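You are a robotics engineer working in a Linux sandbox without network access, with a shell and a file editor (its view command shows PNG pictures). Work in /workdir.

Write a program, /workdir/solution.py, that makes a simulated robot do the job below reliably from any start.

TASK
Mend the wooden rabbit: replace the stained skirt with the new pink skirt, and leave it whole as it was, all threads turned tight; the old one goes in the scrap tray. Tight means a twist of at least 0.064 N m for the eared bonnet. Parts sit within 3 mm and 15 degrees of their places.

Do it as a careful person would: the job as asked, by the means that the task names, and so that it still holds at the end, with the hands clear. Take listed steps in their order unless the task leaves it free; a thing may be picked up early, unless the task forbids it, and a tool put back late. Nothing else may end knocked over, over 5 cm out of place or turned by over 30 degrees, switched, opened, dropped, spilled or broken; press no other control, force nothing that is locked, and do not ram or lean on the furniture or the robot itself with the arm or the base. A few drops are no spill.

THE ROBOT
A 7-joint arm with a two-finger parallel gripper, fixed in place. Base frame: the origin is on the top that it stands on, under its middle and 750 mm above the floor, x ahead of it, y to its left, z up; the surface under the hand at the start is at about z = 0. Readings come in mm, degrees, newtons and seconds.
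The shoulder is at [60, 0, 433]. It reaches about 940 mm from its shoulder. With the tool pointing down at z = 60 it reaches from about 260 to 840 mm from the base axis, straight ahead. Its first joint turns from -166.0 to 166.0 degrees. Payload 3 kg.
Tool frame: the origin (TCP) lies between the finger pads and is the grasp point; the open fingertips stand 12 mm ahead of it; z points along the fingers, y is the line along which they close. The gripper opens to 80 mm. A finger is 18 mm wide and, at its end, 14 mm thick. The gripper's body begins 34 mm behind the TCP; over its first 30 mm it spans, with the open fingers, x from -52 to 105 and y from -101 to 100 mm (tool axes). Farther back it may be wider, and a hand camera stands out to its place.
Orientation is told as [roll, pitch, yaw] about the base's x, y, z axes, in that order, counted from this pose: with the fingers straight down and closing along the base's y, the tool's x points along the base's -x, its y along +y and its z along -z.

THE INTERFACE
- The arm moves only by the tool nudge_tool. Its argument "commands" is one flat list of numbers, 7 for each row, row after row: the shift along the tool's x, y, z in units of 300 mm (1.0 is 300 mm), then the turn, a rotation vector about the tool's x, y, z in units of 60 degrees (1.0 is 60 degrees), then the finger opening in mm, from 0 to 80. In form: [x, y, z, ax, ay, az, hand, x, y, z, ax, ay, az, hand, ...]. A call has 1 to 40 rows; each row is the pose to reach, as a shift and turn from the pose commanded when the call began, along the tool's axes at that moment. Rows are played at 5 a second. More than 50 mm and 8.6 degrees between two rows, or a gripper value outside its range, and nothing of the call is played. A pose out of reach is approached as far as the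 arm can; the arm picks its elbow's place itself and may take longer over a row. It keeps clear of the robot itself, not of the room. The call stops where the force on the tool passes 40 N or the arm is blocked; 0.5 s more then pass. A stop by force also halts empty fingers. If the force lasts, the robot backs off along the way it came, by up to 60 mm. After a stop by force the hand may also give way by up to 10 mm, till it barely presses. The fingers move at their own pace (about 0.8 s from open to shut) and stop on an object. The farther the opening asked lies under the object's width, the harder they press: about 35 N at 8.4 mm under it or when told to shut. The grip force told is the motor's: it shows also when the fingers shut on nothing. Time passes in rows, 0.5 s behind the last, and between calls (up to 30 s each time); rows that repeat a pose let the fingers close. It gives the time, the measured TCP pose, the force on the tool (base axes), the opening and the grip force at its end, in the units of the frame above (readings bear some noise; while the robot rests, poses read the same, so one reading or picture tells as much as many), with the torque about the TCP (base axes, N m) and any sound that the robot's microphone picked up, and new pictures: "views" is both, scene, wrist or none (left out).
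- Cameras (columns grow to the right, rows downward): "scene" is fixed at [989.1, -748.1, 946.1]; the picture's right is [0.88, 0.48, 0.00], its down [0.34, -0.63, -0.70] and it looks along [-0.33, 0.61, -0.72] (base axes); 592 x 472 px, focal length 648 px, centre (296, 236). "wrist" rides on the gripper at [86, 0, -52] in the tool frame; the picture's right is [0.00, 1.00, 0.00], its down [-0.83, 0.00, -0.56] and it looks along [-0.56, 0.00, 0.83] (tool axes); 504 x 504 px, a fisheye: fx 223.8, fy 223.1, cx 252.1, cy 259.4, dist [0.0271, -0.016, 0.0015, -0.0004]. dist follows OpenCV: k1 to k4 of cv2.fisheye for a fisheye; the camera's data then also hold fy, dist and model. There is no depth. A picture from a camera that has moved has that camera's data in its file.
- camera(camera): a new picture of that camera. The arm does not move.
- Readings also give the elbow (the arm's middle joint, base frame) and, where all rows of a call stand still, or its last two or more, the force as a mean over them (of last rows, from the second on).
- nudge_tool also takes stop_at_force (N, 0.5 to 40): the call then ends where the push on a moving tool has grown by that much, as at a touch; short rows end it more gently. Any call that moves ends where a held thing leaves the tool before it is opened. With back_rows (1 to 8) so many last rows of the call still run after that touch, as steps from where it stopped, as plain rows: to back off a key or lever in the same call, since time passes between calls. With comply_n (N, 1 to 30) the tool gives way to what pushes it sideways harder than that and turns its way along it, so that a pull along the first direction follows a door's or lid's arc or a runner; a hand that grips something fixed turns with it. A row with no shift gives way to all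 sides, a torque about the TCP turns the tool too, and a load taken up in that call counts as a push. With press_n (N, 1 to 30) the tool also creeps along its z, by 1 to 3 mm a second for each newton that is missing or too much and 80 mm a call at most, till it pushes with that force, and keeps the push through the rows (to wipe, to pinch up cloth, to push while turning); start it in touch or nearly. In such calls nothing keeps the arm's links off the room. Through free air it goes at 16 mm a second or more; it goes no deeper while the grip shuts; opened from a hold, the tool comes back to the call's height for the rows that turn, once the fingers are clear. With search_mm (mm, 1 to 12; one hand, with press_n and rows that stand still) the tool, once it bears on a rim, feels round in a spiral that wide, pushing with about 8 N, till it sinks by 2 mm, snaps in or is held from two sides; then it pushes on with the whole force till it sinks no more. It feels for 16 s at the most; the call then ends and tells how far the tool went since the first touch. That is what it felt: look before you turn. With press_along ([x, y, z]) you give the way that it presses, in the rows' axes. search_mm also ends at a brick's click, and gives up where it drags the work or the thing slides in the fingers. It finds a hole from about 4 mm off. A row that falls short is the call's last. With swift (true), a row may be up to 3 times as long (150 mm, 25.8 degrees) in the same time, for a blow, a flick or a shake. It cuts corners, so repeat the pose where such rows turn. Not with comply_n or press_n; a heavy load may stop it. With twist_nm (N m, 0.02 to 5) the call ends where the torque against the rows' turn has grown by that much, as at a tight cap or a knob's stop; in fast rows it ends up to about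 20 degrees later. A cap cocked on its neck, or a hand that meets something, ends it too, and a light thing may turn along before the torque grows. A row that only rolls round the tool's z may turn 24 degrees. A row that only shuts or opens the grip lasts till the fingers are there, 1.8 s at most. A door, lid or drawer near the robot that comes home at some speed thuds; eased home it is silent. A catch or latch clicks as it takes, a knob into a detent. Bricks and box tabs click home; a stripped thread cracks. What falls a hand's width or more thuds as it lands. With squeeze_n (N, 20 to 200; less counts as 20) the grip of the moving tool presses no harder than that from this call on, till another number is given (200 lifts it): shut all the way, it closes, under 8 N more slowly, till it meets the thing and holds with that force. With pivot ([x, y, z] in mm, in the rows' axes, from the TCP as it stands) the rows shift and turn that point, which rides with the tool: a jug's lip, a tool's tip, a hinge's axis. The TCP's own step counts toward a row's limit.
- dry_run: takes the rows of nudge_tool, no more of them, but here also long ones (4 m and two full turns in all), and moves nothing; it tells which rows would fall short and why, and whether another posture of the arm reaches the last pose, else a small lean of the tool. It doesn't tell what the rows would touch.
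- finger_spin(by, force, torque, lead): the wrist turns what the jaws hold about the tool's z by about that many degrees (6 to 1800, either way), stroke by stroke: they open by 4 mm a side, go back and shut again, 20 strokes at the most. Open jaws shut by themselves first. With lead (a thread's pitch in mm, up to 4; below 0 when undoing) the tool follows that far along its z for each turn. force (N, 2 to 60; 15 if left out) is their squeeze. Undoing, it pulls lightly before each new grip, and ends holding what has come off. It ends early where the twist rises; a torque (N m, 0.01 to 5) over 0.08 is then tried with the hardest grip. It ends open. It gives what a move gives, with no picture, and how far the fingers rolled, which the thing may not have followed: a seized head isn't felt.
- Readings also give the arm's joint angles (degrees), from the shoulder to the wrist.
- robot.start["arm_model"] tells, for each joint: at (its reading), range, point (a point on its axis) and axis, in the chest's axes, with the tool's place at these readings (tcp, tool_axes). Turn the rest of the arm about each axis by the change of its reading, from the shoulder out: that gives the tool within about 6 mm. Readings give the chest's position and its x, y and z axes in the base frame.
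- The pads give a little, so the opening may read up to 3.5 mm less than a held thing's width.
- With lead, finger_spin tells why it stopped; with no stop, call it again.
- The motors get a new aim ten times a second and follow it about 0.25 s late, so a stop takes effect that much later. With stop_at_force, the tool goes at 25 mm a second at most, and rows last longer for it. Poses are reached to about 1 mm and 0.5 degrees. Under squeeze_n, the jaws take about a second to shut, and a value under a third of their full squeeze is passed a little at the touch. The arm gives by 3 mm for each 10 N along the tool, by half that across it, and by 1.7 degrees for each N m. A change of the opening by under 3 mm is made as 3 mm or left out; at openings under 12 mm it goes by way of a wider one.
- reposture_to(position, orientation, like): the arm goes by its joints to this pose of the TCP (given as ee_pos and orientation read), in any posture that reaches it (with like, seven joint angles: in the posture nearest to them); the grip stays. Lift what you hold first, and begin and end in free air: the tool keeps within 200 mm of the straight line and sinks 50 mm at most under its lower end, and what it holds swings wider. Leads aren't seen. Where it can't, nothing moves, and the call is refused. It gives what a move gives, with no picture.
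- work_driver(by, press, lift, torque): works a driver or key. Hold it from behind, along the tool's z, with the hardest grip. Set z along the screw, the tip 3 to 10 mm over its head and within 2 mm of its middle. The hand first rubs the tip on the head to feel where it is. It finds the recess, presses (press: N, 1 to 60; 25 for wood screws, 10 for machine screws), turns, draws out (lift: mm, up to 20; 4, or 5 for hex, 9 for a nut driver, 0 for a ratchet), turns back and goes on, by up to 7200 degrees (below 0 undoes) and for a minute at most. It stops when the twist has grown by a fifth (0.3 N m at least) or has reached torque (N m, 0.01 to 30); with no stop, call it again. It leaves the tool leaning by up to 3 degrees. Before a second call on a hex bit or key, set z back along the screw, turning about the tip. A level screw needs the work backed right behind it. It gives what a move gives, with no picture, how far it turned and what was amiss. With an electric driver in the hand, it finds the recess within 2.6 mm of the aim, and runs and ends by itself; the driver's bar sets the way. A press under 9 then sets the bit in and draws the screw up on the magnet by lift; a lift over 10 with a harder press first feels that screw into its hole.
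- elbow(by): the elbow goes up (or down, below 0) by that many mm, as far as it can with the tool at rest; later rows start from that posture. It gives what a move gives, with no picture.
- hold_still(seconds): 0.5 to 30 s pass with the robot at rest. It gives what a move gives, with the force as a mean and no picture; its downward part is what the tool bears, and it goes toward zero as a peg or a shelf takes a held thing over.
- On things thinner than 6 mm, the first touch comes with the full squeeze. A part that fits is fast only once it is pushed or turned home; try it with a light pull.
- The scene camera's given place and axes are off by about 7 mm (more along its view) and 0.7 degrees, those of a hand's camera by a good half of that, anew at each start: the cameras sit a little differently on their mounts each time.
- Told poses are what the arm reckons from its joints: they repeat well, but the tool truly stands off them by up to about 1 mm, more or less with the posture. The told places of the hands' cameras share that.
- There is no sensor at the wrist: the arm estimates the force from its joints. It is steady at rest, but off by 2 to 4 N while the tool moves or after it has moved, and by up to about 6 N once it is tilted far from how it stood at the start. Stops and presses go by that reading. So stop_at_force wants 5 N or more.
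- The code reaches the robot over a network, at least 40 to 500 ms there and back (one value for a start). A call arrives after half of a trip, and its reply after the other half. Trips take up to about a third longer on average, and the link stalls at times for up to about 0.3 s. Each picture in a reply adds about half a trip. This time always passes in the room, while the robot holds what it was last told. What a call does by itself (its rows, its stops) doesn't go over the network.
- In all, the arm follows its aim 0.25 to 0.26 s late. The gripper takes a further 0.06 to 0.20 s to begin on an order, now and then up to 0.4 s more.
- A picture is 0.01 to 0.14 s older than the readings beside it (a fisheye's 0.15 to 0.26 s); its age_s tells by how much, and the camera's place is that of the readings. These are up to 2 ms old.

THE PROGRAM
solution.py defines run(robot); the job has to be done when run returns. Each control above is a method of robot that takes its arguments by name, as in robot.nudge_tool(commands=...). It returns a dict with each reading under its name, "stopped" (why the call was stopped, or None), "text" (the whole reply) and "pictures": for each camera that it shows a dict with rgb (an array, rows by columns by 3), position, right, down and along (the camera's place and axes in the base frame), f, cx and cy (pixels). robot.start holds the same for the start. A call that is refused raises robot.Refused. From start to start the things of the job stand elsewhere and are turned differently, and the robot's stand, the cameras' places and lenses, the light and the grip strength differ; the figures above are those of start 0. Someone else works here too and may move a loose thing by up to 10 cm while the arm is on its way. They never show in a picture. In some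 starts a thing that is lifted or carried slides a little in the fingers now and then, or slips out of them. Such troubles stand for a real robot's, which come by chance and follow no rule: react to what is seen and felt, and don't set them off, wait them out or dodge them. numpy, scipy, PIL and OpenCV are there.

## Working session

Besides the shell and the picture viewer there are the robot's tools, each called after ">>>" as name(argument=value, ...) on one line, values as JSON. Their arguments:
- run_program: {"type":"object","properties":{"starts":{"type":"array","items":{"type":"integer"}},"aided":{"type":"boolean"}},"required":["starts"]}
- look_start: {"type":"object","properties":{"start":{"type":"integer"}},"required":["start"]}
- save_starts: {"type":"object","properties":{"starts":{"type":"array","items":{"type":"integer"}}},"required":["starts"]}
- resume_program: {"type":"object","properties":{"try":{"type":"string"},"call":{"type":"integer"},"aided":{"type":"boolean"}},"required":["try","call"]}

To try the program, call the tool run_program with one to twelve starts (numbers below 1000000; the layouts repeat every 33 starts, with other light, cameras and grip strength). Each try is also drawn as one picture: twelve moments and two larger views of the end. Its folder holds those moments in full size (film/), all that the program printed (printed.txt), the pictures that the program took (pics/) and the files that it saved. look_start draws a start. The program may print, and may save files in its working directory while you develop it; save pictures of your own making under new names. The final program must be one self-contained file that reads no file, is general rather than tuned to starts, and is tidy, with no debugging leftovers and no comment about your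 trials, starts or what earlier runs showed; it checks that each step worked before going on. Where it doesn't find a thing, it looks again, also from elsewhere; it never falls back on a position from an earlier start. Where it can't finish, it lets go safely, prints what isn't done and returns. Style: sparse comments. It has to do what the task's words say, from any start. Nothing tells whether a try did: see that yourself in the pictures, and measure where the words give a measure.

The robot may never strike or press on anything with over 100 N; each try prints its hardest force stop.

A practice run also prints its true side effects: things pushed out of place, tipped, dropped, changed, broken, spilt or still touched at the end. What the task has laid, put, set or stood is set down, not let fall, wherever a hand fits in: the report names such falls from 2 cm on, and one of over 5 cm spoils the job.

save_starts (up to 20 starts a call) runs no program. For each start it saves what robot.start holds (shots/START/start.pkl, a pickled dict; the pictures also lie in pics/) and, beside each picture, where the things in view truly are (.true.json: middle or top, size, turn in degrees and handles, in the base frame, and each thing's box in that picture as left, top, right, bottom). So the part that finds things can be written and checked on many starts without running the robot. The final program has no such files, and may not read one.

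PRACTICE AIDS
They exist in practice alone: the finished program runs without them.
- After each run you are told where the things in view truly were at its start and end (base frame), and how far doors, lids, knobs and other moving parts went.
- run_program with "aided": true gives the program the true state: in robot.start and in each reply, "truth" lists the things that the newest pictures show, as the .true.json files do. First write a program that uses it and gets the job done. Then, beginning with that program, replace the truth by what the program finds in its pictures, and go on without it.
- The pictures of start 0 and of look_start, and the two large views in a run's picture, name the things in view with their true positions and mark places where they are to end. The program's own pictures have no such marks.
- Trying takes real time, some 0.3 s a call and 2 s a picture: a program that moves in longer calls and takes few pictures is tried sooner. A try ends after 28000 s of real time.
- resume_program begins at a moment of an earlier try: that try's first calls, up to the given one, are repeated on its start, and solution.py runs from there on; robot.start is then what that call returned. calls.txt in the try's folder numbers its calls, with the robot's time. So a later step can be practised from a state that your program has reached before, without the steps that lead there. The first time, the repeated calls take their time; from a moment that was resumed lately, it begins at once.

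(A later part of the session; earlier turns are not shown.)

```bash
cd /workdir; cat > dev/around.sh <<'EOF'
#!/bin/bash
# around.sh run pattern before after [count]
grep -m${5:-1} -B${3:-10} -A${4:-10} "$2" /workdir/runs/$1/log.txt | sed 's/the force on the tool changed.*/FSTOP/; s/; the commanded.*//; s/{.stop_at_force.: \([0-9]*\)}/f\1/' | cut -c1-190
EOF
for s in 2 3 5 6; do echo "=== $s"; grep -v "^ *[0-9]* *#[0-9]* \(nudge\|repos\|picture\)" runs/022_start$s/log.txt | tail -40 | cut -c1-220; done; ls runs/022_start2 runs/022_start2/film
```

```text
=== 2
  450   fit 0.83 like 0.55 moved [-0.   0.1 -0. ] bodice at [ 505.9 -313.1  188.6] err [-1.1  0.6 -0.4] df 0 tilt 0/0
  450     #270 REFUSED reposture_to it found no way there; nothing moved
  450     #271 REFUSED reposture_to it found no way there; nothing moved
  450     #272 REFUSED reposture_to it found no way there; nothing moved
  450     #273 REFUSED reposture_to it found no way there; nothing moved
  450 TROUBLE in put_on Trouble('the arm finds no clear way')
  450 RECOVER held bodice cpu 35
  452 PUT_ON held bodice cpu 35
  453   fit 0.85 like 0.56 moved [ 0. -0. -0.] bodice at [ 506.  -313.1  188.6] err [-1.   0.6 -0.4] df 0 tilt 1/0
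  453     #277 REFUSED reposture_to it found no way there; nothing moved
  453     #278 REFUSED reposture_to it found no way there; nothing moved
  453     #279 REFUSED reposture_to it found no way there; nothing moved
  453     #280 REFUSED reposture_to it found no way there; nothing moved
  453 TROUBLE in put_on Trouble('the arm finds no clear way')
  453 RECOVER held bodice cpu 35
  455 PUT_ON held bodice cpu 35
  456   fit 0.84 like 0.57 moved [ 0.  -0.   0.1] bodice at [ 506.  -313.1  188.6] err [-1.   0.6 -0.4] df 0 tilt 1/0
  456     #284 REFUSED reposture_to it found no way there; nothing moved
  456     #285 REFUSED reposture_to it found no way there; nothing moved
  456     #286 REFUSED reposture_to it found no way there; nothing moved
  456     #287 REFUSED reposture_to it found no way there; nothing moved
  456 TROUBLE in put_on Trouble('the arm finds no clear way')
  456 RECOVER held bodice cpu 36
  458 PUT_ON held bodice cpu 36
  459   fit 0.85 like 0.55 moved [-0.   0.  -0.1] bodice at [ 506.  -313.1  188.6] err [-1.   0.6 -0.4] df 0 tilt 1/0
  459     #291 REFUSED reposture_to it found no way there; nothing moved
  459     #292 REFUSED reposture_to it found no way there; nothing moved
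  459     #293 REFUSED reposture_to it found no way there; nothing moved
  459     #294 REFUSED reposture_to it found no way there; nothing moved
  459 TROUBLE in put_on Trouble('the arm finds no clear way')
  459 RECOVER held bodice cpu 36
  461 PUT_ON held bodice cpu 36
  462   fit 0.84 like 0.53 moved [0.  0.1 0. ] bodice at [ 506.  -313.   188.6] err [-1.   0.6 -0.4] df 0 tilt 0/0
  462     #298 REFUSED reposture_to it found no way there; nothing moved
  462     #299 REFUSED reposture_to it found no way there; nothing moved
  462     #300 REFUSED reposture_to it found no way there; nothing moved
  462     #301 REFUSED reposture_to it found no way there; nothing moved
  462 TROUBLE in put_on Trouble('the arm finds no clear way')
  462 RECOVER held bodice cpu 36
  464 END cpu 36
=== 3
  515   no ways
  515 TROUBLE in fetch Trouble('the arm finds no clear way')
  515 RECOVER   cpu 35
  516 FETCH collar   cpu 35
  516   no ways
  516 TROUBLE in fetch Trouble('the arm finds no clear way')
  516 RECOVER   cpu 35
  517 FETCH collar   cpu 35
  517   no ways
  517 TROUBLE in fetch Trouble('the arm finds no clear way')
  517 RECOVER   cpu 36
  518 FETCH collar   cpu 36
  518   no ways
  518 TROUBLE in fetch Trouble('the arm finds no clear way')
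  518 RECOVER   cpu 36
  520 FETCH collar   cpu 36
  520   no ways
  520 TROUBLE in fetch Trouble('the arm finds no clear way')
  520 RECOVER   cpu 36
  520 FETCH collar   cpu 36
  520   no ways
  520 TROUBLE in fetch Trouble('the arm finds no clear way')
  520 RECOVER   cpu 36
  522 FETCH collar   cpu 36
  522   no ways
  522 TROUBLE in fetch Trouble('the arm finds no clear way')
  522 RECOVER   cpu 36
  522 FETCH collar   cpu 36
  522   no ways
  522 TROUBLE in fetch Trouble('the arm finds no clear way')
  522 RECOVER   cpu 36
  523 FETCH collar   cpu 36
  523   no ways
  523 TROUBLE in fetch Trouble('the arm finds no clear way')
  523 RECOVER   cpu 36
  524 FETCH collar   cpu 36
  524   no ways
  524 TROUBLE in fetch Trouble('the arm finds no clear way')
  524 RECOVER   cpu 36
  525 END cpu 36
=== 5
  550   fit 0.95 like 0.65 moved [0.1 0.  0.1] head at [ 748.5 -207.4    0.1] err [-0.8  0.2  0.1] df -1 tilt 0/0
  556   fit 0.74 like 0.72 moved [0.  0.6 0.2] head at [ 748.5 -206.8    0.2] err [-0.8  0.8  0.2] df -1 tilt 0/0
  556   search 0.74 head at [ 748.5 -207.4    0. ] err [-0.8  0.2  0. ] df -21 tilt 0/0
  556   fit 0.75 like 0.71 moved [0.  0.6 0.1] head at [ 748.5 -206.8    0.1] err [-0.7  0.9  0.1] df -22 tilt 0/0
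  556 TROUBLE in fetch Moved('the head has moved')
  556 RECOVER   cpu 40
  563 FETCH head   cpu 40
  564   went way 0 of 185 cost 1.2 heading -124 dip 90 dq [ 1  0 -1  0  1  0  0]
  566   fit 0.95 like 0.68 moved [ 0.2 -0.8  0.1] head at [ 748.7 -207.5    0.1] err [-0.5  0.1  0.1] df -19 tilt 0/0
  572   fit 0.74 like 0.66 moved [0.5 0.7 0.1] head at [ 749.2 -206.8    0.1] err [-0.1  0.8  0.1] df -20 tilt 0/0
  572   search 0.69 head at [ 746.7 -208.5    0. ] err [-2.5 -0.9  0. ] df 21 tilt 0/0
  572   fit 0.70 like 0.69 moved [2.4 1.6 0.1] head at [ 749.1 -206.9    0.1] err [-0.2  0.7  0.1] df 19 tilt 0/0
  582 PUT_ON held head cpu 40
  583   fit 0.76 like 0.46 moved [-2.4 -2.4  2.3] head at [ 746.4 -209.   130.3] err [-2.  -2.5  2.3] df -22 tilt 0/0
  586   went way 0 of 6 cost 0.4 heading -167 dip 90 dq [ 0  0  1  0 -1  0  0]
  587   fit 0.82 like 0.46 moved [-0.3  0.1  0.2] head at [751.3 -31.8 197.6] err [-4.1 -0.8  2.6] df -22 tilt 1/1
  587   fit 0.90 like 0.68 moved [0.2 0.5 0. ] stand at [693.5 -45.2   0. ] err [-0.5 -0.2  0. ] df -2 tilt 0/0
  588 THREAD held head cpu 41
  612   fit 0.79 like 0.62 moved [-0.2  0.7 -0.1] stand at [693.3 -44.5  -0.1] err [-0.7  0.5 -0.1] df 0 tilt 0/0
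  612 FETCH bonnet   cpu 41
  615   went way 0 of 15 cost 1.6 heading 74 dip 90 dq [0 0 0 0 0 0 0]
  617   fit 0.90 like 0.67 moved [-0.1 -0.1  0. ] bonnet at [ 641.9 -435.4    0. ] err [-0.1 -1.4  0. ] df -1 tilt 0/0
  622   fit 0.80 like 0.58 moved [0.5 0.1 0.1] bonnet at [ 642.5 -435.4    0.1] err [ 0.5 -1.4  0.1] df 1 tilt 0/0
  631 PUT_ON held bonnet cpu 41
  632   fit 0.95 like 0.52 moved [ 0.4 -0.1  0.6] bonnet at [ 643.3 -435.3  112.1] err [ 0.2 -1.3  1.1] df 0 tilt 0/0
  638   went way 0 of 11 cost 1.1 heading -79 dip 90 dq [ 1  0 -1  0  1  0 -1]
  640   fit 0.97 like 0.71 moved [-1.2 -1.   0.2] bonnet at [681.   13.3 179.1] err [-0.6 -0.8  1.1] df -0 tilt 1/0
  640   fit 0.73 like 0.56 moved [-0.8 -1.2  0.1] stand at [692.6 -45.7   0.1] err [-1.4 -0.7  0.1] df -1 tilt 0/0
  640   search 0.58 stand at [693.3 -45.5   0. ] err [-0.7 -0.5  0. ] df 20 tilt 0/0
  640   fit 0.79 like 0.56 moved [-0.8 -0.3  0. ] stand at [692.6 -45.8   0. ] err [-1.4 -0.8  0. ] df 22 tilt 0/0
  640 TROUBLE in put_on Moved('the stand has moved')
  640 RECOVER held bonnet cpu 42
  641 PUT_ON held bonnet cpu 42
  642   fit 0.98 like 0.70 moved [-0.  -0.2 -0. ] bonnet at [681.   13.1 179.1] err [-0.7 -0.8  1.1] df -0 tilt 1/0
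  644   went way 0 of 10 cost 0.6 heading -57 dip 89 dq [0 0 0 0 0 0 0]
  645   fit 0.97 like 0.61 moved [-0.1  0.   0.4] bonnet at [660.5   4.3 178.7] err [-0.4 -1.9  1.7] df 1 tilt 0/1
  645   fit 0.79 like 0.55 moved [ 0.2 -0.5  0.1] stand at [692.8 -46.3   0.1] err [-1.2 -1.3  0.1] df 21 tilt 0/0
  646 THREAD held bonnet cpu 43
  719   fit 0.85 like 0.67 moved [ 0.2 -0.8  0.3] stand at [693.  -47.1   0.3] err [-1.  -1.1  0.3] df 25 tilt 0/0
  719 END cpu 43
=== 6
  450   no ways
  450 TROUBLE in fetch Trouble('the arm finds no clear way')
  450 RECOVER   cpu 33
  451 FETCH bodice   cpu 33
  451   no ways
  451 TROUBLE in fetch Trouble('the arm finds no clear way')
  451 RECOVER   cpu 33
  452 FETCH bodice   cpu 33
  452   no ways
  452 TROUBLE in fetch Trouble('the arm finds no clear way')
  452 RECOVER   cpu 33
  453 FETCH bodice   cpu 33
  453   no ways
  453 TROUBLE in fetch Trouble('the arm finds no clear way')
  453 RECOVER   cpu 33
  454 FETCH bodice   cpu 33
  454   no ways
  454 TROUBLE in fetch Trouble('the arm finds no clear way')
  454 RECOVER   cpu 33
  456 FETCH bodice   cpu 33
  456   no ways
  456 TROUBLE in fetch Trouble('the arm finds no clear way')
  456 RECOVER   cpu 33
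  457 FETCH bodice   cpu 33
  457   no ways
  457 TROUBLE in fetch Trouble('the arm finds no clear way')
  457 RECOVER   cpu 33
  458 FETCH bodice   cpu 33
  458   no ways
  458 TROUBLE in fetch Trouble('the arm finds no clear way')
  458 RECOVER   cpu 34
  459 FETCH bodice   cpu 34
  459   no ways
  459 TROUBLE in fetch Trouble('the arm finds no clear way')
  459 RECOVER   cpu 34
  460 FETCH bodice   cpu 34
  460   no ways
  460 TROUBLE in fetch Trouble('the arm finds no clear way')
  460 RECOVER   cpu 34
  461 END cpu 34
runs/022_start2:
calls.txt
film
film.png
log.txt
pics
printed.txt
shots.pkl
solution.py

runs/022_start2/film:
00_0s.png
01_28s.png
02_60s.png
03_81s.png
04_102s.png
05_140s.png
06_165s.png
07_210s.png
08_259s.png
09_328s.png
10_385s.png
11_464s.png
```

View /workdir/start0/pics/000_scene.png

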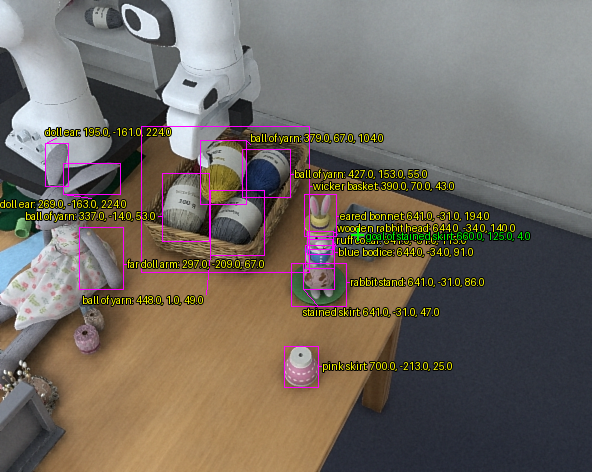

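```bash
cd /workdir; dev/around.sh 022_start2 REFUSED 25 8; echo; echo ==== 3; dev/around.sh 022_start3 TROUBLE 6 30 1; echo; echo === 6;  dev/around.sh 022_start6 TROUBLE 6 30 1
```

```text
  225     #114 picture 17
  225   fit 0.79 like 0.68 moved [-0.9 -0.4 -0.4] collar at [ 460.9 -194.1  136.1] err [-0.  -0.1  1.1] df -2 tilt 0/0
  226     #115 nudge 1  [462.7, -194.0, 150.4] F [1.5, 1.0, 0.0] Tz 0.0 w 43.0 [-28  36  -2 113  11  76   7] 
  232     #116 nudge 26 f7 [463.3, -194.5, 19.8] F [0.9, 1.2, -0.6] Tz 0.06 w 43.0 [-28  54  -1 104  12  66   5] 
  234     #117 nudge 8 f5 [463.1, -194.6, 15.2] F [1.2, 1.1, -0.6] Tz 0.03 w 43.0 [-28  54  -1 104  12  66   5] stopped in row 6: FSTOP
  235     #118 nudge 1  [463.1, -194.6, 15.1] F [1.2, 1.2, -1.0] Tz 0.04 w 66.1 [-28  54  -1 104  12  66   5] 
  239     #119 nudge 15 f7 [462.2, -193.8, 89.8] F [1.5, 0.9, -0.4] Tz -0.02 w 66.1 [-28  44  -2 110  12  70   6] 
  240     #120 nudge 2  [461.8, -193.5, 150.1] F [2.5, 0.0, -0.8] Tz -0.05 w 66.1 [-28  35  -2 113  11  75   7] 
  241     #122 picture 18
  241   fit 1.00 like 0.81 moved [ 0.7 -1.4  0.1] collar at [ 462.7 -195.4    0.1] err [-0.3 -1.4  0.1] df -2 tilt 0/0
  241 TAKE_OFF bodice   cpu 29
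  245     #123 repos 0  [593.6, -166.4, 217.1] F [-2.0, 1.4, -5.0] Tz -0.25 w 66.1 [ -6  20 -11 131 142  25  28] 
  245   went way 0 of 27 cost 2.3 heading 0 dip 40 dq [-1  0  1  0  0 -1  0]
  246     #124 nudge 1  [593.6, -166.6, 217.0] F [-2.1, 1.4, -5.1] Tz -0.25 w 72.2 [ -6  20 -11 131 142  25  28] 
  247     #126 picture 19
  247   fit 0.90 like 0.55 moved [-0.3 -0.9 -0. ] stand at [ 663.3 -167.3   -0. ] err [-1.7 -0.3 -0. ] df 0 tilt 0/0
  249     #127 nudge 1  [593.3, -169.0, 216.9] F [-1.3, 1.8, -5.5] Tz -0.26 w 72.2 [ -6  20 -11 131 140  26  28] 
  252     #128 nudge 15 f7 [662.5, -167.3, 216.9] F [-1.8, 1.6, -1.9] Tz -0.2 w 72.2 [ -5  28  -9 118 137  21  35] 
  258     #129 nudge 24 f7 [663.9, -167.7, 100.1] F [-2.2, 0.6, -3.2] Tz -0.06 w 72.2 [ -4  44 -12 112 147  30  26] 
  259     #130 nudge 1  [663.9, -167.7, 100.1] F [-2.2, 0.8, -3.2] Tz -0.07 w 49.6 [ -4  44 -12 112 147  30  26] 
  265     #131 nudge 24 f6 [663.0, -167.1, 217.2] F [-2.0, 1.9, -4.5] Tz -0.41 w 49.6 [ -5  28  -9 118 137  21  35] 
  266     #132 nudge 3  [592.7, -169.2, 217.1] F [-1.2, 1.8, -3.2] Tz -0.23 w 49.6 [ -6  20 -12 131 140  26  28] 
  266 PARK held bodice cpu 29
  267     #134 picture 20
  267   fit 0.86 like 0.54 moved [0.2 0.1 0.2] bodice at [ 592.6 -168.9  188.9] err [-1.8 -0.5 -0.1] df 0 tilt 1/0
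  267     #135 REFUSED reposture_to it found no way there; nothing moved
  267     #136 REFUSED reposture_to it found no way there; nothing moved
  275     #137 repos 0  [506.8, -315.0, 150.4] F [-0.8, 0.1, 0.5] Tz -0.09 w 49.6 [-18  33  -6 122 -70  49 -34] 
  275   went way 2 of 204 cost 2.6 heading -110 dip 41 dq [ 2  0 -2  0  1 -1  0]
  276     #139 picture 21
  276   fit 0.86 like 0.52 moved [-0.8 -0.4 -0.4] bodice at [ 506.5 -314.5  121.7] err [-0.7  0.8  0.7] df 0 tilt 1/1
  277     #140 nudge 1  [507.7, -313.5, 149.7] F [-1.3, 0.7, 0.8] Tz 0.01 w 49.6 [-18  33  -6 122 -71  50 -34] 
  283     #141 nudge 24 f7 [507.4, -313.7, 33.5] F [-2.0, -0.1, -0.1] Tz 0.16 w 49.6 [-18  51  -7 112 -75  46 -25] 
  285     #142 nudge 8 f5 [507.0, -313.5, 28.2] F [-1.3, -0.1, 2.0] Tz 0.0 w 49.6 [-18  52  -7 111 -75  46 -24] stopped in row 7: FSTOP

==== 3
  494     #264 nudge 3  [457.0, -175.7, 150.6] F [0.6, 0.2, 0.8] Tz -0.31 w 42.6 [ -4  37 -22 114  15  78  -7] 
  494 PUT_ON held collar cpu 33
  495     #266 picture 38
  495   fit 0.94 like 0.69 moved [-0.3  0.3  1. ] collar at [ 456.6 -175.4  135.3] err [ 0.6 -0.4  1.3] df -0 tilt 1/0
  498     #267 repos 0  [591.4, -97.4, 264.7] F [0.6, -0.9, 1.1] Tz -0.44 w 42.4 [ 21  29 -21 110 -31  74 -45] 
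  500     #268 repos 0  [646.2, 7.6, 216.7] F [0.3, 0.4, 0.7] Tz -0.4 w 0.0 [ 24  35 -14 105 -37  65 -44] the held thing left the tool
  500 TROUBLE in put_on Slip('the held thing left the tool
  500 RECOVER held collar cpu 34
  501     #269 nudge 1  [646.1, 7.6, 216.7] F [0.3, 0.2, 0.6] Tz -0.43 w 75.9 [ 24  35 -14 105 -37  65 -44] 
  502     #270 nudge 1 f12 [646.3, 7.4, 218.3] F [0.0, 0.1, 0.4] Tz -0.35 w 75.9 [ 24  35 -14 105 -37  65 -44] 
  504     #271 repos 0  [574.6, 104.1, 339.7] F [0.7, -0.4, 0.7] Tz -0.33 w 75.9 [ 22  15  -4 112 -19  77 -34] 
  504   went way 0 of 674 cost 0.1 heading -120 dip 60 dq [0 0 0 0 0 0 0]
  505     #273 picture 39
  509     #274 repos 0  [570.9, -124.1, 335.9] F [2.2, -0.4, -1.6] Tz -0.17 w 75.9 [-10   4 -12 132  48  51  64] 
  509   went way 0 of 674 cost 0.6 heading 60 dip 55 dq [ 11   0 -11   0   1   1   0]
  510     #276 picture 40
  512     #277 repos 0  [634.3, 28.2, 375.5] F [-0.4, -0.1, 1.2] Tz -0.12 w 75.9 [ 16   8 -14 117   2  55  61] 
  512   went way 0 of 674 cost 0.5 heading 120 dip 90 dq [-1  0  1  0  0  0  0]
  513     #279 picture 41
  513   fit 0.36 like 0.27 moved [-4.1  4.9 -0. ] collar at [629.8 -57.2 110. ] err [-27.2 -95.2 110. ] df -115 tilt 0/0
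  513   search 0.42 collar at [654.9 -98.2 110. ] err [  -2.1 -136.2  110. ] df -116 tilt 0/0
  513   fit 0.08 like 0.38 moved [ 6.2 10.2 -0. ] collar at [661.1 -87.9 110. ] err [   4.1 -125.9  110. ] df -116 tilt 0/0
  513   fit 0.05 like 0.43 moved [-10.2  24.8  -0. ] collar at [ 446.4 -150.6   -0. ] err [-210.6 -188.6   -0. ] df -27 tilt 0/0
  513   search 0.68 collar at [658.6  34.6   0. ] err [ 1.6 -3.4  0. ] df -27 tilt 0/0
  513   fit 1.00 like 0.69 moved [-1.   2.8  0.1] collar at [657.6  37.5   0.1] err [ 0.6 -0.5  0.1] df -26 tilt 0/0
  513 FETCH collar   cpu 35
  513   no ways
  513 TROUBLE in fetch Trouble('the arm finds no clear way')
  513 RECOVER   cpu 35
  515     #280 nudge 1 f12 [634.6, 28.1, 375.6] F [-0.1, -0.5, 0.7] Tz -0.22 w 75.9 [ 16   8 -14 117   2  55  61] 
  515 FETCH collar   cpu 35
  515   no ways
  515 TROUBLE in fetch Trouble('the arm finds no clear way')
  515 RECOVER   cpu 35
  516     #281 nudge 1 f12 [634.6, 28.1, 375.6] F [0.0, -0.4, 0.7] Tz -0.22 w 75.9 [ 16   8 -14 117   2  55  61] 
  516 FETCH collar   cpu 35
  516   no ways

=== 6
  294   fit 0.88 like 0.56 moved [-0.3 -0.5  0.1] stand at [625.6 -31.1   0.1] err [-1.4 -0.1  0.1] df 0 tilt 0/0
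  296     #133 nudge 1  [563.6, 1.3, 217.1] F [1.0, 0.9, 0.8] Tz -0.38 w 72.4 [   2   13    1  142 -129   30  -26] 
  300     #134 nudge 14 f7 [624.9, -32.0, 217.8] F [0.2, 1.1, 1.1] Tz -0.24 w 72.4 [  -1   20   -1  130 -130   25  -30] 
  305     #135 nudge 24 f7 [626.1, -31.8, 100.7] F [-0.7, 1.0, 0.5] Tz -0.1 w 72.4 [  -2   37    2  123 -140   34  -17] 
  307     #136 nudge 1  [626.1, -30.2, 101.0] F [1.8, 4.8, 0.6] Tz -0.07 w 48.4 [  -3   37    2  123 -141   34  -16] 
  311     #137 nudge 24 f6 [625.6, -33.0, 165.7] F [-0.4, -1.5, 1.3] Tz -0.28 w 33.8 [  -2   28    1  128 -136   30  -22] stopped in row 14: the held thing left the tool
  311 TROUBLE in take_off Slip('the part slipped out of the fingers')
  311 RECOVER held bodice cpu 28
  312     #138 nudge 1  [626.3, -32.7, 165.9] F [1.0, 0.1, 0.8] Tz -0.28 w 76.0 [  -2   28    0  127 -136   29  -22] 
  315     #139 nudge 11 f12 [625.7, -32.8, 217.0] F [0.6, 0.8, 0.4] Tz -0.23 w 76.0 [  -2   20   -1  130 -131   25  -29] 
  318     #140 repos 0  [475.1, -32.6, 336.0] F [1.4, 0.7, 0.0] Tz -0.2 w 76.0 [ -14  -10   -6  149 -126  -13  -70] 
  318   went way 0 of 655 cost 0.7 heading -0 dip 55 dq [ 2  0 -2  0 -1  0  1]
  319     #142 picture 20
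  323     #143 repos 0  [735.8, -173.3, 439.3] F [-0.6, 1.1, 3.3] Tz 0.02 w 76.0 [-17  18  10 102 -55  50 -30] 
  325     #144 repos 0  [674.2, -142.9, 339.7] F [0.6, -0.2, -0.6] Tz 0.04 w 76.0 [-20  41  14  71 -13  99  -6] 
  325   went way 0 of 655 cost 0.6 heading 180 dip 60 dq [ 1  0 -2  0  1  0 -1]
  326     #146 picture 21
  329     #147 repos 0  [700.8, 98.4, 336.3] F [1.1, -0.4, 2.6] Tz -0.03 w 76.0 [  6  40  16  74 -32  95 -35] 
  329   went way 0 of 655 cost 0.5 heading -120 dip 55 dq [ 1  0 -1  0  0  0  0]
  330     #149 picture 22
  330   fit 0.59 like 0.43 moved [-2.2 -4.1 -0. ] bodice at [623.5 -35.2  72. ] err [-0.1  0.8 -0. ] df -37 tilt 0/0
  330   search 0.50 bodice at [625.6 -37.1  72. ] err [ 2.1 -1.1  0. ] df 2 tilt 0/0
  330   fit 0.88 like 0.48 moved [-2.4  1.2  0.2] bodice at [623.3 -35.8  72.2] err [-0.3  0.2  0.2] df 1 tilt 0/0
  330   fit 0.53 like 0.28 moved [-7.7 -8.1  0. ] bodice at [618.5 -38.2   0. ] err [ -5.   -2.2 -72. ] df -30 tilt 0/0
  330   search 0.29 bodice at [624.1 -29.1   0. ] err [  0.6   6.9 -72. ] df 90 tilt 0/0
  330   fit 0.71 like 0.01 moved [-0.7 -9.3  0. ] bodice at [623.5 -38.4   0. ] err [ -0.1  -2.4 -72. ] df 85 tilt 0/0
  330 TAKE_OFF stained skirt   cpu 30
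  334     #150 repos 0  [668.8, 23.9, 216.8] F [1.1, 0.8, 1.3] Tz -0.23 w 76.0 [ 17  68  -3  52 -37 118 -37] 
  334   went way 0 of 11 cost 5.9 heading -128 dip 20 dq [0 0 0 0 0 0 0]
  335     #151 nudge 1  [668.8, 24.2, 217.1] F [1.3, 0.9, 1.9] Tz -0.21 w 76.0 [ 17  68  -3  52 -38 118 -37] 
  337     #153 picture 23
  337   fit 0.74 like 0.41 moved [-1.8 -4.   0. ] stand at [623.8 -35.    0. ] err [-0.2  2.   0. ] df -0 tilt 0/0
  337   search 0.45 stand at [622.6 -35.1   0. ] err [-1.4  1.9  0. ] df 1 tilt 0/0
  337   fit 0.74 like 0.40 moved [ 1.1 -0.  -0. ] stand at [623.8 -35.1  -0. ] err [-0.2  1.9 -0. ] df -0 tilt 0/0
  338     #154 nudge 1  [667.8, 19.8, 217.3] F [1.7, 0.7, 2.2] Tz -0.19 w 76.0 [ 17  69  -3  50 -37 119 -37] 
  342     #155 nudge 14 f7 [623.2, -35.1, 216.9] F [1.4, 0.5, 1.9] Tz -0.26 w 76.0 [ 13  54  -3  77 -38 108 -32] 
  350     #156 nudge 35 f7 [623.2, -34.4, 42.7] F [1.1, 1.0, 1.8] Tz 0.11 w 76.0 [ 13  80  -4  57 -35 103 -28] 
```

```bash
cd /workdir; for s in 1 4; do echo "=== $s"; grep -v "^ *[0-9]* *#[0-9]* \(nudge\|repos\|picture\)" runs/022_start$s/log.txt | grep -v "went way" | sed 's/ like/ L/; s/ moved / mv/; s/  */ /g' | cut -c1-130 | grep -v "skirt\|collar\|tray"; done; head -c 1500 runs/022_start2/calls.txt; cat runs/022_start4/printed.txt
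```

```text
=== 1
 0 SURVEY cpu 0
 0 search 0.50 stand at [714. -52. 0.] err [-5. 6. 0.] df -19 tilt 0/0
 28 search 0.38 stand at [724. -60. 0.] err [ 5. -2. 0.] df 1 tilt 0/0
 28 fit 0.81 L 0.47 mv[-5.5 1.5 0.4] stand at [718.5 -58.5 0.4] err [-0.5 -0.5 0.4] df 0 tilt 0/0
 28 fit 0.82 L 0.47 mv[ 0.1 -0.1 0.1] stand at [718.6 -58.5 0.5] err [-0.4 -0.5 0.5] df 0 tilt 0/0
 28 TAKE_OFF bonnet cpu 17
 50 fit 0.87 L 0.68 mv[-0.4 -0.2 0.3] stand at [718.2 -58.8 0.3] err [-0.8 -0.8 0.3] df 1 tilt 0/0
 124 PARK held bonnet cpu 18
 125 fit 0.94 L 0.52 mv[0. 1.5 0.2] bonnet at [718. 2.3 178. ] err [-0.1 -0.7 2. ] df -1 tilt 0/1
 135 fit 0.92 L 0.66 mv[-0.3 -0.5 -0.5] bonnet at [ 528.4 -267.6 110.7] err [ 0.2 -0.5 0.7] df 1 tilt 0/1
 149 fit 0.85 L 0.68 mv[ 0.4 -0.1 0. ] bonnet at [ 529.4 -267.1 0. ] err [-0.6 -1.1 0. ] df -0 tilt 0/0
 149 TAKE_OFF head cpu 22
 156 fit 0.82 L 0.60 mv[ 2.6 -0.5 0. ] stand at [720.8 -59.2 0. ] err [ 0.8 -0.2 0. ] df -9 tilt 0/0
 171 PARK held head cpu 23
 172 fit 0.85 L 0.44 mv[-2.8 -0.2 2.2] head at [777.1 -57.1 197.2] err [-3.4 -0.4 2.2] df -8 tilt 0/0
 180 fit 0.97 L 0.47 mv[-0.7 -1.1 -0.3] head at [ 588.4 -402.9 130. ] err [1.2 1.1 2. ] df -9 tilt 0/0
 194 fit 0.91 L 0.62 mv[-1.4 -1.1 -0. ] head at [ 587.6 -403.1 -0. ] err [ 0.4 -0.1 -0. ] df -3 tilt 0/0
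 200 fit 0.92 L 0.62 mv[-0.3 -0.3 0. ] stand at [720.5 -59.5 0. ] err [ 0.5 -0.5 0. ] df -1 tilt 0/0
 237 TAKE_OFF bodice cpu 28
 242 fit 0.86 L 0.54 mv[-0.5 0.3 0. ] stand at [720. -59.2 0. ] err [ 0. -0.2 0. ] df -1 tilt 0/0
 260 PARK held bodice cpu 28
 261 fit 0.84 L 0.58 mv[ 0.3 -0.2 0.3] bodice at [654.8 -83.8 189.2] err [-0.5 -1.2 0.2] df 0 tilt 1/0
 265 fit 0.83 L 0.61 mv[ 0.3 -0. 0.2] bodice at [ 724.5 -386.9 123.2] err [-1. -1.2 1.2] df 1 tilt 1/2
 280 fit 0.95 L 0.57 mv[-0.1 0.6 -0. ] bodice at [ 723.9 -386.4 -0. ] err [-0.7 -0.5 -0. ] df -0 tilt 0/0
 285 fit 0.93 L 0.61 mv[ 0.5 -0.2 -0. ] stand at [720.5 -59.4 -0. ] err [ 0.5 -0.4 -0. ] df -1 tilt 0/0
 356 fit 0.92 L 0.56 mv[-0.3 0.3 -0. ] stand at [720.2 -59.2 -0. ] err [ 0.2 -0.2 -0. ] df -1 tilt 0/0
 383 fit 0.94 L 0.60 mv[ 0.1 -0.4 -0. ] stand at [720.3 -59.6 -0. ] err [ 0.3 -0.6 -0. ] df -1 tilt 0/0
 383 FETCH bodice cpu 32
 388 fit 0.94 L 0.61 mv[-0. -0.1 -0. ] bodice at [ 723.8 -386.5 -0. ] err [-0.7 -0.6 -0. ] df -0 tilt 0/0
 393 fit 0.91 L 0.60 mv[-0.2 -0.2 0. ] bodice at [ 723.6 -386.7 0. ] err [-1. -0.8 0. ] df -0 tilt 0/0
 403 PUT_ON held bodice cpu 32
 404 fit 0.89 L 0.60 mv[-0.2 -0.5 -0. ] bodice at [ 723.3 -387.5 122.1] err [-1.4 -0.5 0.1] df -0 tilt 0/0
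 408 fit 0.85 L 0.58 mv[-0.1 0. -0.3] bodice at [654.5 -83.8 188.9] err [-0.6 -1.2 0.9] df 0 tilt 0/1
 408 fit 0.95 L 0.55 mv[-0.5 0. 0. ] stand at [719.8 -59.6 0. ] err [-0.2 -0.6 0. ] df -1 tilt 0/0
 409 THREAD held bodice cpu 33
 429 fit 0.88 L 0.53 mv[-0.1 0.6 -0. ] stand at [719.7 -58.9 -0. ] err [-0.3 0.1 -0. ] df -1 tilt 0/0
 454 fit 0.87 L 0.52 mv[ 0.1 -0. -0. ] stand at [719.8 -59. -0. ] err [-0.2 0. -0. ] df -1 tilt 0/0
 473 fit 0.91 L 0.59 mv[ 0.6 -0.3 0. ] stand at [720.4 -59.2 0. ] err [ 0.4 -0.2 0. ] df -2 tilt 0/0
 473 FETCH head cpu 34
 479 fit 0.91 L 0.61 mv[-0.6 -0. -0. ] head at [ 587. -403.2 -0. ] err [-0.2 -0.1 -0. ] df -0 tilt 0/0
 484 fit 0.75 L 0.53 mv[-0. -0.7 -0. ] head at [ 587. -403.8 -0. ] err [-0.2 -0.8 -0. ] df -1 tilt 0/0
 484 search 0.56 head at [ 588. -402.2 0. ] err [0.8 0.9 0. ] df -0 tilt 0/0
 484 fit 0.74 L 0.53 mv[-1. -1.6 -0. ] head at [ 587. -403.8 -0. ] err [-0.2 -0.8 -0. ] df -2 tilt 0/0
 495 PUT_ON held head cpu 35
 496 fit 0.93 L 0.45 mv[1.6 1.8 1.3] head at [ 589.1 -401.3 129.5] err [1. 0.8 1.5] df -2 tilt 0/0
 501 fit 0.72 L 0.42 mv[-1.3 -0.5 0.6] head at [778.6 -49.5 196.8] err [-2.9 -0.9 2.8] df -1 tilt 0/0
 501 fit 0.77 L 0.67 mv[0.1 0.5 0.1] stand at [720.5 -58.7 0.1] err [0.5 0.3 0.1] df -2 tilt 0/0
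 501 search 0.71 stand at [721.4 -59.2 0. ] err [ 1.4 -0.2 0. ] df 18 tilt 0/0
 501 fit 0.76 L 0.66 mv[-1. 0.5 0. ] stand at [720.4 -58.7 0. ] err [0.4 0.3 0. ] df 18 tilt 0/0
 502 THREAD held head cpu 35
 524 fit 0.87 L 0.64 mv[-0.5 -0.2 -0.1] stand at [720. -58.9 -0.1] err [-1. 0.1 -0.1] df -0 tilt 0/0
 524 FETCH bonnet cpu 36
 530 fit 0.79 L 0.71 mv[0.2 0. 0. ] bonnet at [ 529.6 -267.1 0. ] err [-0.4 -1.1 0. ] df 0 tilt 0/0
 535 fit 0.74 L 0.66 mv[-0.2 -0.1 0. ] bonnet at [ 529.4 -267.2 0. ] err [-0.6 -1.2 0. ] df -0 tilt 0/0
 535 search 0.63 bonnet at [ 529.6 -268.1 0. ] err [-0.4 -2.1 0. ] df -180 tilt 0/0
 535 fit 0.77 L 0.64 mv[-0.2 0.9 -0. ] bonnet at [ 529.4 -267.1 -0. ] err [-0.6 -1.1 -0. ] df 178 tilt 0/0
 535 TROUBLE in fetch Moved('the bonnet has moved')
 535 RECOVER cpu 37
 541 FETCH bonnet cpu 37
 544 fit 0.74 L 0.71 mv[0.1 0.4 0. ] bonnet at [ 529.5 -266.7 0. ] err [-0.5 -0.7 0. ] df -180 tilt 0/0
 544 search 0.69 bonnet at [ 529.4 -268.1 0. ] err [-0.6 -2.1 0. ] df 178 tilt 0/0
 544 fit 0.75 L 0.71 mv[0.1 1.4 0. ] bonnet at [ 529.5 -266.7 0. ] err [-0.5 -0.7 0. ] df -180 tilt 0/0
 550 fit 0.80 L 0.63 mv[ 0.1 -0.5 -0. ] bonnet at [ 529.6 -267.2 -0. ] err [-0.4 -1.2 -0. ] df 178 tilt 0/0
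 559 PUT_ON held bonnet cpu 37
 560 fit 0.92 L 0.64 mv[ 0.6 -0.6 0.4] bonnet at [ 530.1 -267.4 110.9] err [ 0.3 -0.1 0.9] df 180 tilt 1/0
 564 fit 0.94 L 0.55 mv[-0.9 -0.3 -0.2] bonnet at [ 730.2 -118.9 178.5] err [0.5 0.1 0.5] df 179 tilt 0/1
 564 fit 0.78 L 0.71 mv[-0.1 -0.2 -0. ] stand at [719.9 -59.1 -0. ] err [-1.1 -0.1 -0. ] df -0 tilt 0/0
 564 search 0.65 stand at [719. -59.9 0. ] err [-2. -0.9 0. ] df -0 tilt 0/0
 564 fit 0.79 L 0.71 mv[ 0.9 0.8 -0. ] stand at [719.9 -59.1 -0. ] err [-1.1 -0.1 -0. ] df -0 tilt 0/0
 565 THREAD held bonnet cpu 38
 641 fit 0.71 L 0.67 mv[0.8 0.2 0.2] stand at [720.7 -58.9 0.2] err [ 0.7 -0.9 0.2] df 0 tilt 0/0
 641 search 0.59 stand at [720.9 -55.1 0. ] err [0.9 2.9 0. ] df 179 tilt 0/0
 641 fit 0.86 L 0.72 mv[-0.2 -3.9 0.2] stand at [720.7 -59. 0.2] err [ 0.7 -1. 0.2] df -180 tilt 0/0
 641 TROUBLE in put_on Moved('the stand has moved')
 641 RECOVER cpu 38
 642 END cpu 38
=== 4
 0 SURVEY cpu 0
 0 search 0.38 stand at [616. -62. 0.] err [ -1. -24. 0.] df 2 tilt 0/0
 33 search 0.38 stand at [617. -40. 0.] err [ 0. -2. 0.] df 2 tilt 0/0
 33 fit 0.84 L 0.44 mv[ 0.8 1.5 -0.2] stand at [617.8 -38.5 -0.2] err [ 0.8 -0.5 -0.2] df -0 tilt 0/0
 33 fit 0.85 L 0.45 mv[-0. -0. -0.] stand at [617.8 -38.5 -0.2] err [ 0.8 -0.5 -0.2] df -0 tilt 0/0
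 33 TAKE_OFF bonnet cpu 17
 52 fit 0.91 L 0.70 mv[-0.6 0.5 0.1] stand at [617.2 -38.1 0.1] err [ 0.2 -0.1 0.1] df 1 tilt 0/0
 133 PARK held bonnet cpu 18
 134 fit 0.95 L 0.67 mv[-0.3 -0.2 -0.3] bonnet at [639. 17.5 177.4] err [-0.1 -0.5 0.4] df 0 tilt 0/0
 142 fit 0.97 L 0.65 mv[0.6 0.3 0.7] bonnet at [566.6 143.6 111.2] err [1.9 0.6 1.2] df 0 tilt 1/0
 157 fit 0.82 L 0.66 mv[-0.4 0.2 0. ] bonnet at [565.6 143.2 0. ] err [0.6 0.2 0. ] df -0 tilt 0/0
 157 TAKE_OFF head cpu 21
 161 fit 0.89 L 0.64 mv[ 0.8 0.2 -0.1] stand at [618. -37.8 -0.1] err [ 1. 0.2 -0.1] df 0 tilt 0/0
 176 PARK held head cpu 22
 178 fit 0.70 L 0.48 mv[-0.1 0.1 0.6] head at [562.8 -16.6 196.3] err [1.4 0.1 1.3] df -0 tilt 1/0
 185 fit 0.65 L 0.55 mv[-0.2 0.1 -0.1] head at [ 596. -442. 129.] err [-0.6 -0.5 1. ] df -1 tilt 0/1
 201 fit 0.94 L 0.66 mv[ 0.5 0.6 -0.1] head at [ 596.5 -441.4 -0.1] err [-0.2 -0. -0.1] df 1 tilt 0/0
 206 fit 0.92 L 0.61 mv[-0.3 0.3 0. ] stand at [617.8 -37.5 0. ] err [0.8 0.5 0. ] df -0 tilt 0/0
 248 TAKE_OFF bodice cpu 27
 253 fit 0.88 L 0.55 mv[-0.4 -0.3 0. ] stand at [617.4 -37.8 0. ] err [0.4 0.2 0. ] df -0 tilt 0/0
 272 PARK held bodice cpu 28
 273 fit 0.87 L 0.53 mv[ 0.5 0.1 -0.1] bodice at [677.5 -74.1 188.6] err [ 1.1 -0.4 -0.4] df -1 tilt 0/0
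 278 fit 0.89 L 0.54 mv[-0.4 -0. 0. ] bodice at [ 460.7 -201.8 121.7] err [ 0.2 0.3 -0.3] df -0 tilt 0/0
 293 fit 0.97 L 0.56 mv[-0.8 -0.6 0. ] bodice at [ 460.2 -202.6 0. ] err [-0.3 -0.6 0. ] df 0 tilt 0/0
 298 fit 0.88 L 0.61 mv[-0.4 0.1 0. ] stand at [616.9 -37.6 0. ] err [-0.1 0.4 0. ] df -0 tilt 0/0
 368 fit 0.96 L 0.64 mv[ 0.3 0.1 -0. ] stand at [617.3 -37.5 -0. ] err [ 0.3 0.5 -0. ] df -0 tilt 0/0
 396 fit 0.95 L 0.61 mv[ 0.1 -0.1 0. ] stand at [617.3 -37.6 0. ] err [0.3 0.4 0. ] df -1 tilt 0/0
 396 FETCH bodice cpu 31
 400 fit 0.96 L 0.56 mv[ 0.2 0.1 -0. ] bodice at [ 460.5 -202.5 -0. ] err [-0.1 -0.5 -0. ] df 0 tilt 0/0
 406 fit 0.93 L 0.55 mv[0.1 0. 0. ] bodice at [ 460.6 -202.5 0. ] err [ 0. -0.5 0. ] df 0 tilt 0/0
 417 PUT_ON held bodice cpu 32
 418 fit 0.87 L 0.58 mv[-0. 0.1 -0.4] bodice at [ 461. -201.4 121. ] err [ 0.5 -0.4 -0. ] df 0 tilt 0/0
 422 fit 0.87 L 0.53 mv[0.1 0.1 0.5] bodice at [676.8 -74.2 187.7] err [0.6 0.3 0.7] df 0 tilt 0/0
 422 fit 0.94 L 0.58 mv[ 0.1 -0.1 0. ] stand at [617.4 -37.7 0. ] err [0.4 0.3 0. ] df -1 tilt 0/0
 423 THREAD held bodice cpu 32
 445 fit 0.92 L 0.53 mv[-0.2 0.1 0. ] stand at [617.2 -37.6 0. ] err [0.2 0.4 0. ] df -1 tilt 0/0
 473 fit 0.90 L 0.52 mv[0.2 0. 0. ] stand at [617.4 -37.6 0. ] err [0.4 0.4 0. ] df -1 tilt 0/0
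 495 fit 0.92 L 0.62 mv[ 0.5 -0.3 0. ] stand at [617.8 -37.9 0. ] err [0.8 0.1 0. ] df -1 tilt 0/0
 495 FETCH head cpu 34
 501 fit 0.96 L 0.67 mv[ 0.6 -0. -0.1] head at [ 597.1 -441.4 -0.1] err [ 0.4 -0. -0.1] df 1 tilt 0/0
 507 fit 0.01 L 0.40 mv[ 0.3 -1.1 -0. ] head at [ 597.3 -442.5 -0. ] err [-41.1 64.7 -0. ] df -4 tilt 0/0
 507 search 0.62 head at [ 637.1 -504.4 0. ] err [-1.4 2.8 0. ] df 17 tilt 0/0
 507 fit 0.90 L 0.61 mv[ 1.5 -3.1 0.1] head at [ 638.6 -507.5 0.1] err [ 0.2 -0.3 0.1] df -0 tilt 0/0
 507 TROUBLE in fetch Moved('the head has moved')
 507 RECOVER cpu 35
 514 FETCH head cpu 35
 517 fit 0.95 L 0.64 mv[ 0.1 -0.1 -0.1] head at [ 638.7 -507.6 -0.1] err [ 0.3 -0.4 -0.1] df 0 tilt 0/0
 523 fit 0.93 L 0.72 mv[ 0. 0.4 -0.1] head at [ 638.7 -507.2 -0.1] err [ 0.3 0. -0.1] df 1 tilt 0/0
 534 PUT_ON held head cpu 35
 535 fit 0.77 L 0.60 mv[-0.3 -0.3 0.3] head at [ 638.7 -507.4 128.5] err [-0.6 0.1 -0.5] df 0 tilt 1/0
 540 fit 0.68 L 0.57 mv[0.6 0. 0.2] head at [549. -30.3 195.7] err [0.3 0.3 0.7] df 1 tilt 0/1
 540 fit 0.90 L 0.56 mv[0.5 0.6 0. ] stand at [618.3 -37.4 0. ] err [1.3 0.6 0. ] df -2 tilt 0/0
 541 THREAD held head cpu 36
 559 fit 0.90 L 0.61 mv[-0.4 0.5 -0. ] stand at [617.9 -36.9 -0. ] err [ 0.9 1.1 -0. ] df -2 tilt 0/0
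 559 FETCH bonnet cpu 36
 565 fit 0.83 L 0.65 mv[-0.2 0.2 0. ] bonnet at [565.4 143.5 0. ] err [0.4 0.5 0. ] df -0 tilt 0/0
 570 fit 0.83 L 0.63 mv[-0. -0.2 0.1] bonnet at [565.4 143.3 0.1] err [0.4 0.3 0.1] df -0 tilt 0/0
 580 PUT_ON held bonnet cpu 36
 581 fit 0.97 L 0.64 mv[0.2 0. 0.4] bonnet at [565.2 142.9 110.8] err [ 1.6 -0.2 0.8] df -0 tilt 1/0
 586 fit 0.96 L 0.63 mv[-0.1 0.6 -0.3] bonnet at [641.4 19.2 177.6] err [-0.5 -0.9 0.6] df 0 tilt 0/0
 586 fit 0.81 L 0.62 mv[-0.9 -0.2 -0.1] stand at [617. -37.1 -0.1] err [ 0. 0.9 -0.1] df -2 tilt 0/0
 588 THREAD held bonnet cpu 37
 680 fit 0.92 L 0.69 mv[-1. -1.5 0. ] stand at [616. -38.7 0. ] err [0. 0.3 0. ] df 11 tilt 0/0
 680 END cpu 37
1 3.4 s reposture_to
2 4.5 s hold_still
3 4.7 s camera
4 8.3 s reposture_to
5 9.4 s hold_still
6 9.6 s camera
7 11.9 s reposture_to
8 13.0 s hold_still
9 13.2 s camera
10 15.6 s reposture_to
11 16.7 s hold_still
12 16.9 s camera
13 19.1 s reposture_to
14 20.3 s hold_still
15 20.4 s camera
16 23.2 s reposture_to
17 24.4 s hold_still
18 24.5 s camera
19 26.9 s reposture_to
20 28.1 s hold_still
21 28.2 s camera
22 45.4 s reposture_to
23 46.5 s reposture_to
24 47.7 s nudge_tool
25 48.9 s hold_still
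26 49.0 s camera
27 50.2 s nudge_tool
28 53.5 s nudge_tool
29 54.9 s nudge_tool
30 55.8 s nudge_tool
31 57.3 s nudge_tool
32 60.3 s nudge_tool
33 61.6 s nudge_tool
34 64.0 s nudge_tool
35 65.5 s nudge_tool
36 70.8 s nudge_tool
37 72.0 s nudge_tool
38 74.5 s nudge_tool
39 76.0 s nudge_tool
40 81.2 s nudge_tool
41 82.5 s nudge_tool
42 85.0 s nudge_tool
43 86.4 s nudge_tool
44 91.7 s nudge_tool
45 93.0 s nudge_tool
46 95.4 s nudge_tool
47 96.9 s nudge_tool
48 102.2 s nudge_tool
49 103.4 s nudge_tool
50 105.9 s nudge_tool
51 107.4 s nudge_tool
52 112.6 s nudge_tool
53 113.9 s nudge_tool
54 116.4 s nudge_tool
55 117.6 s nudge_tool
56 121.2 s nudge_tool
57 122.1 s nudge_tool
58 123.3 s nudge_tool
59 124.7 s nudge_tool
60 125.8 s hold_still
61 126.0 s camera
62 131.5 s reposture_to
63 132.6 s reposture_to
64 133.8 s hold_still
65 133.9 s camera
66 135.0 s nudge_tool
67 140.1 s nudge_tool
68 142.2 s nudge_tool
69 143.4 s nudge_tool
70 146.3 s nudge_tool
71 147.3 s nudge_tool
72 148.5 s hold_stthe head has moved; trying again
```

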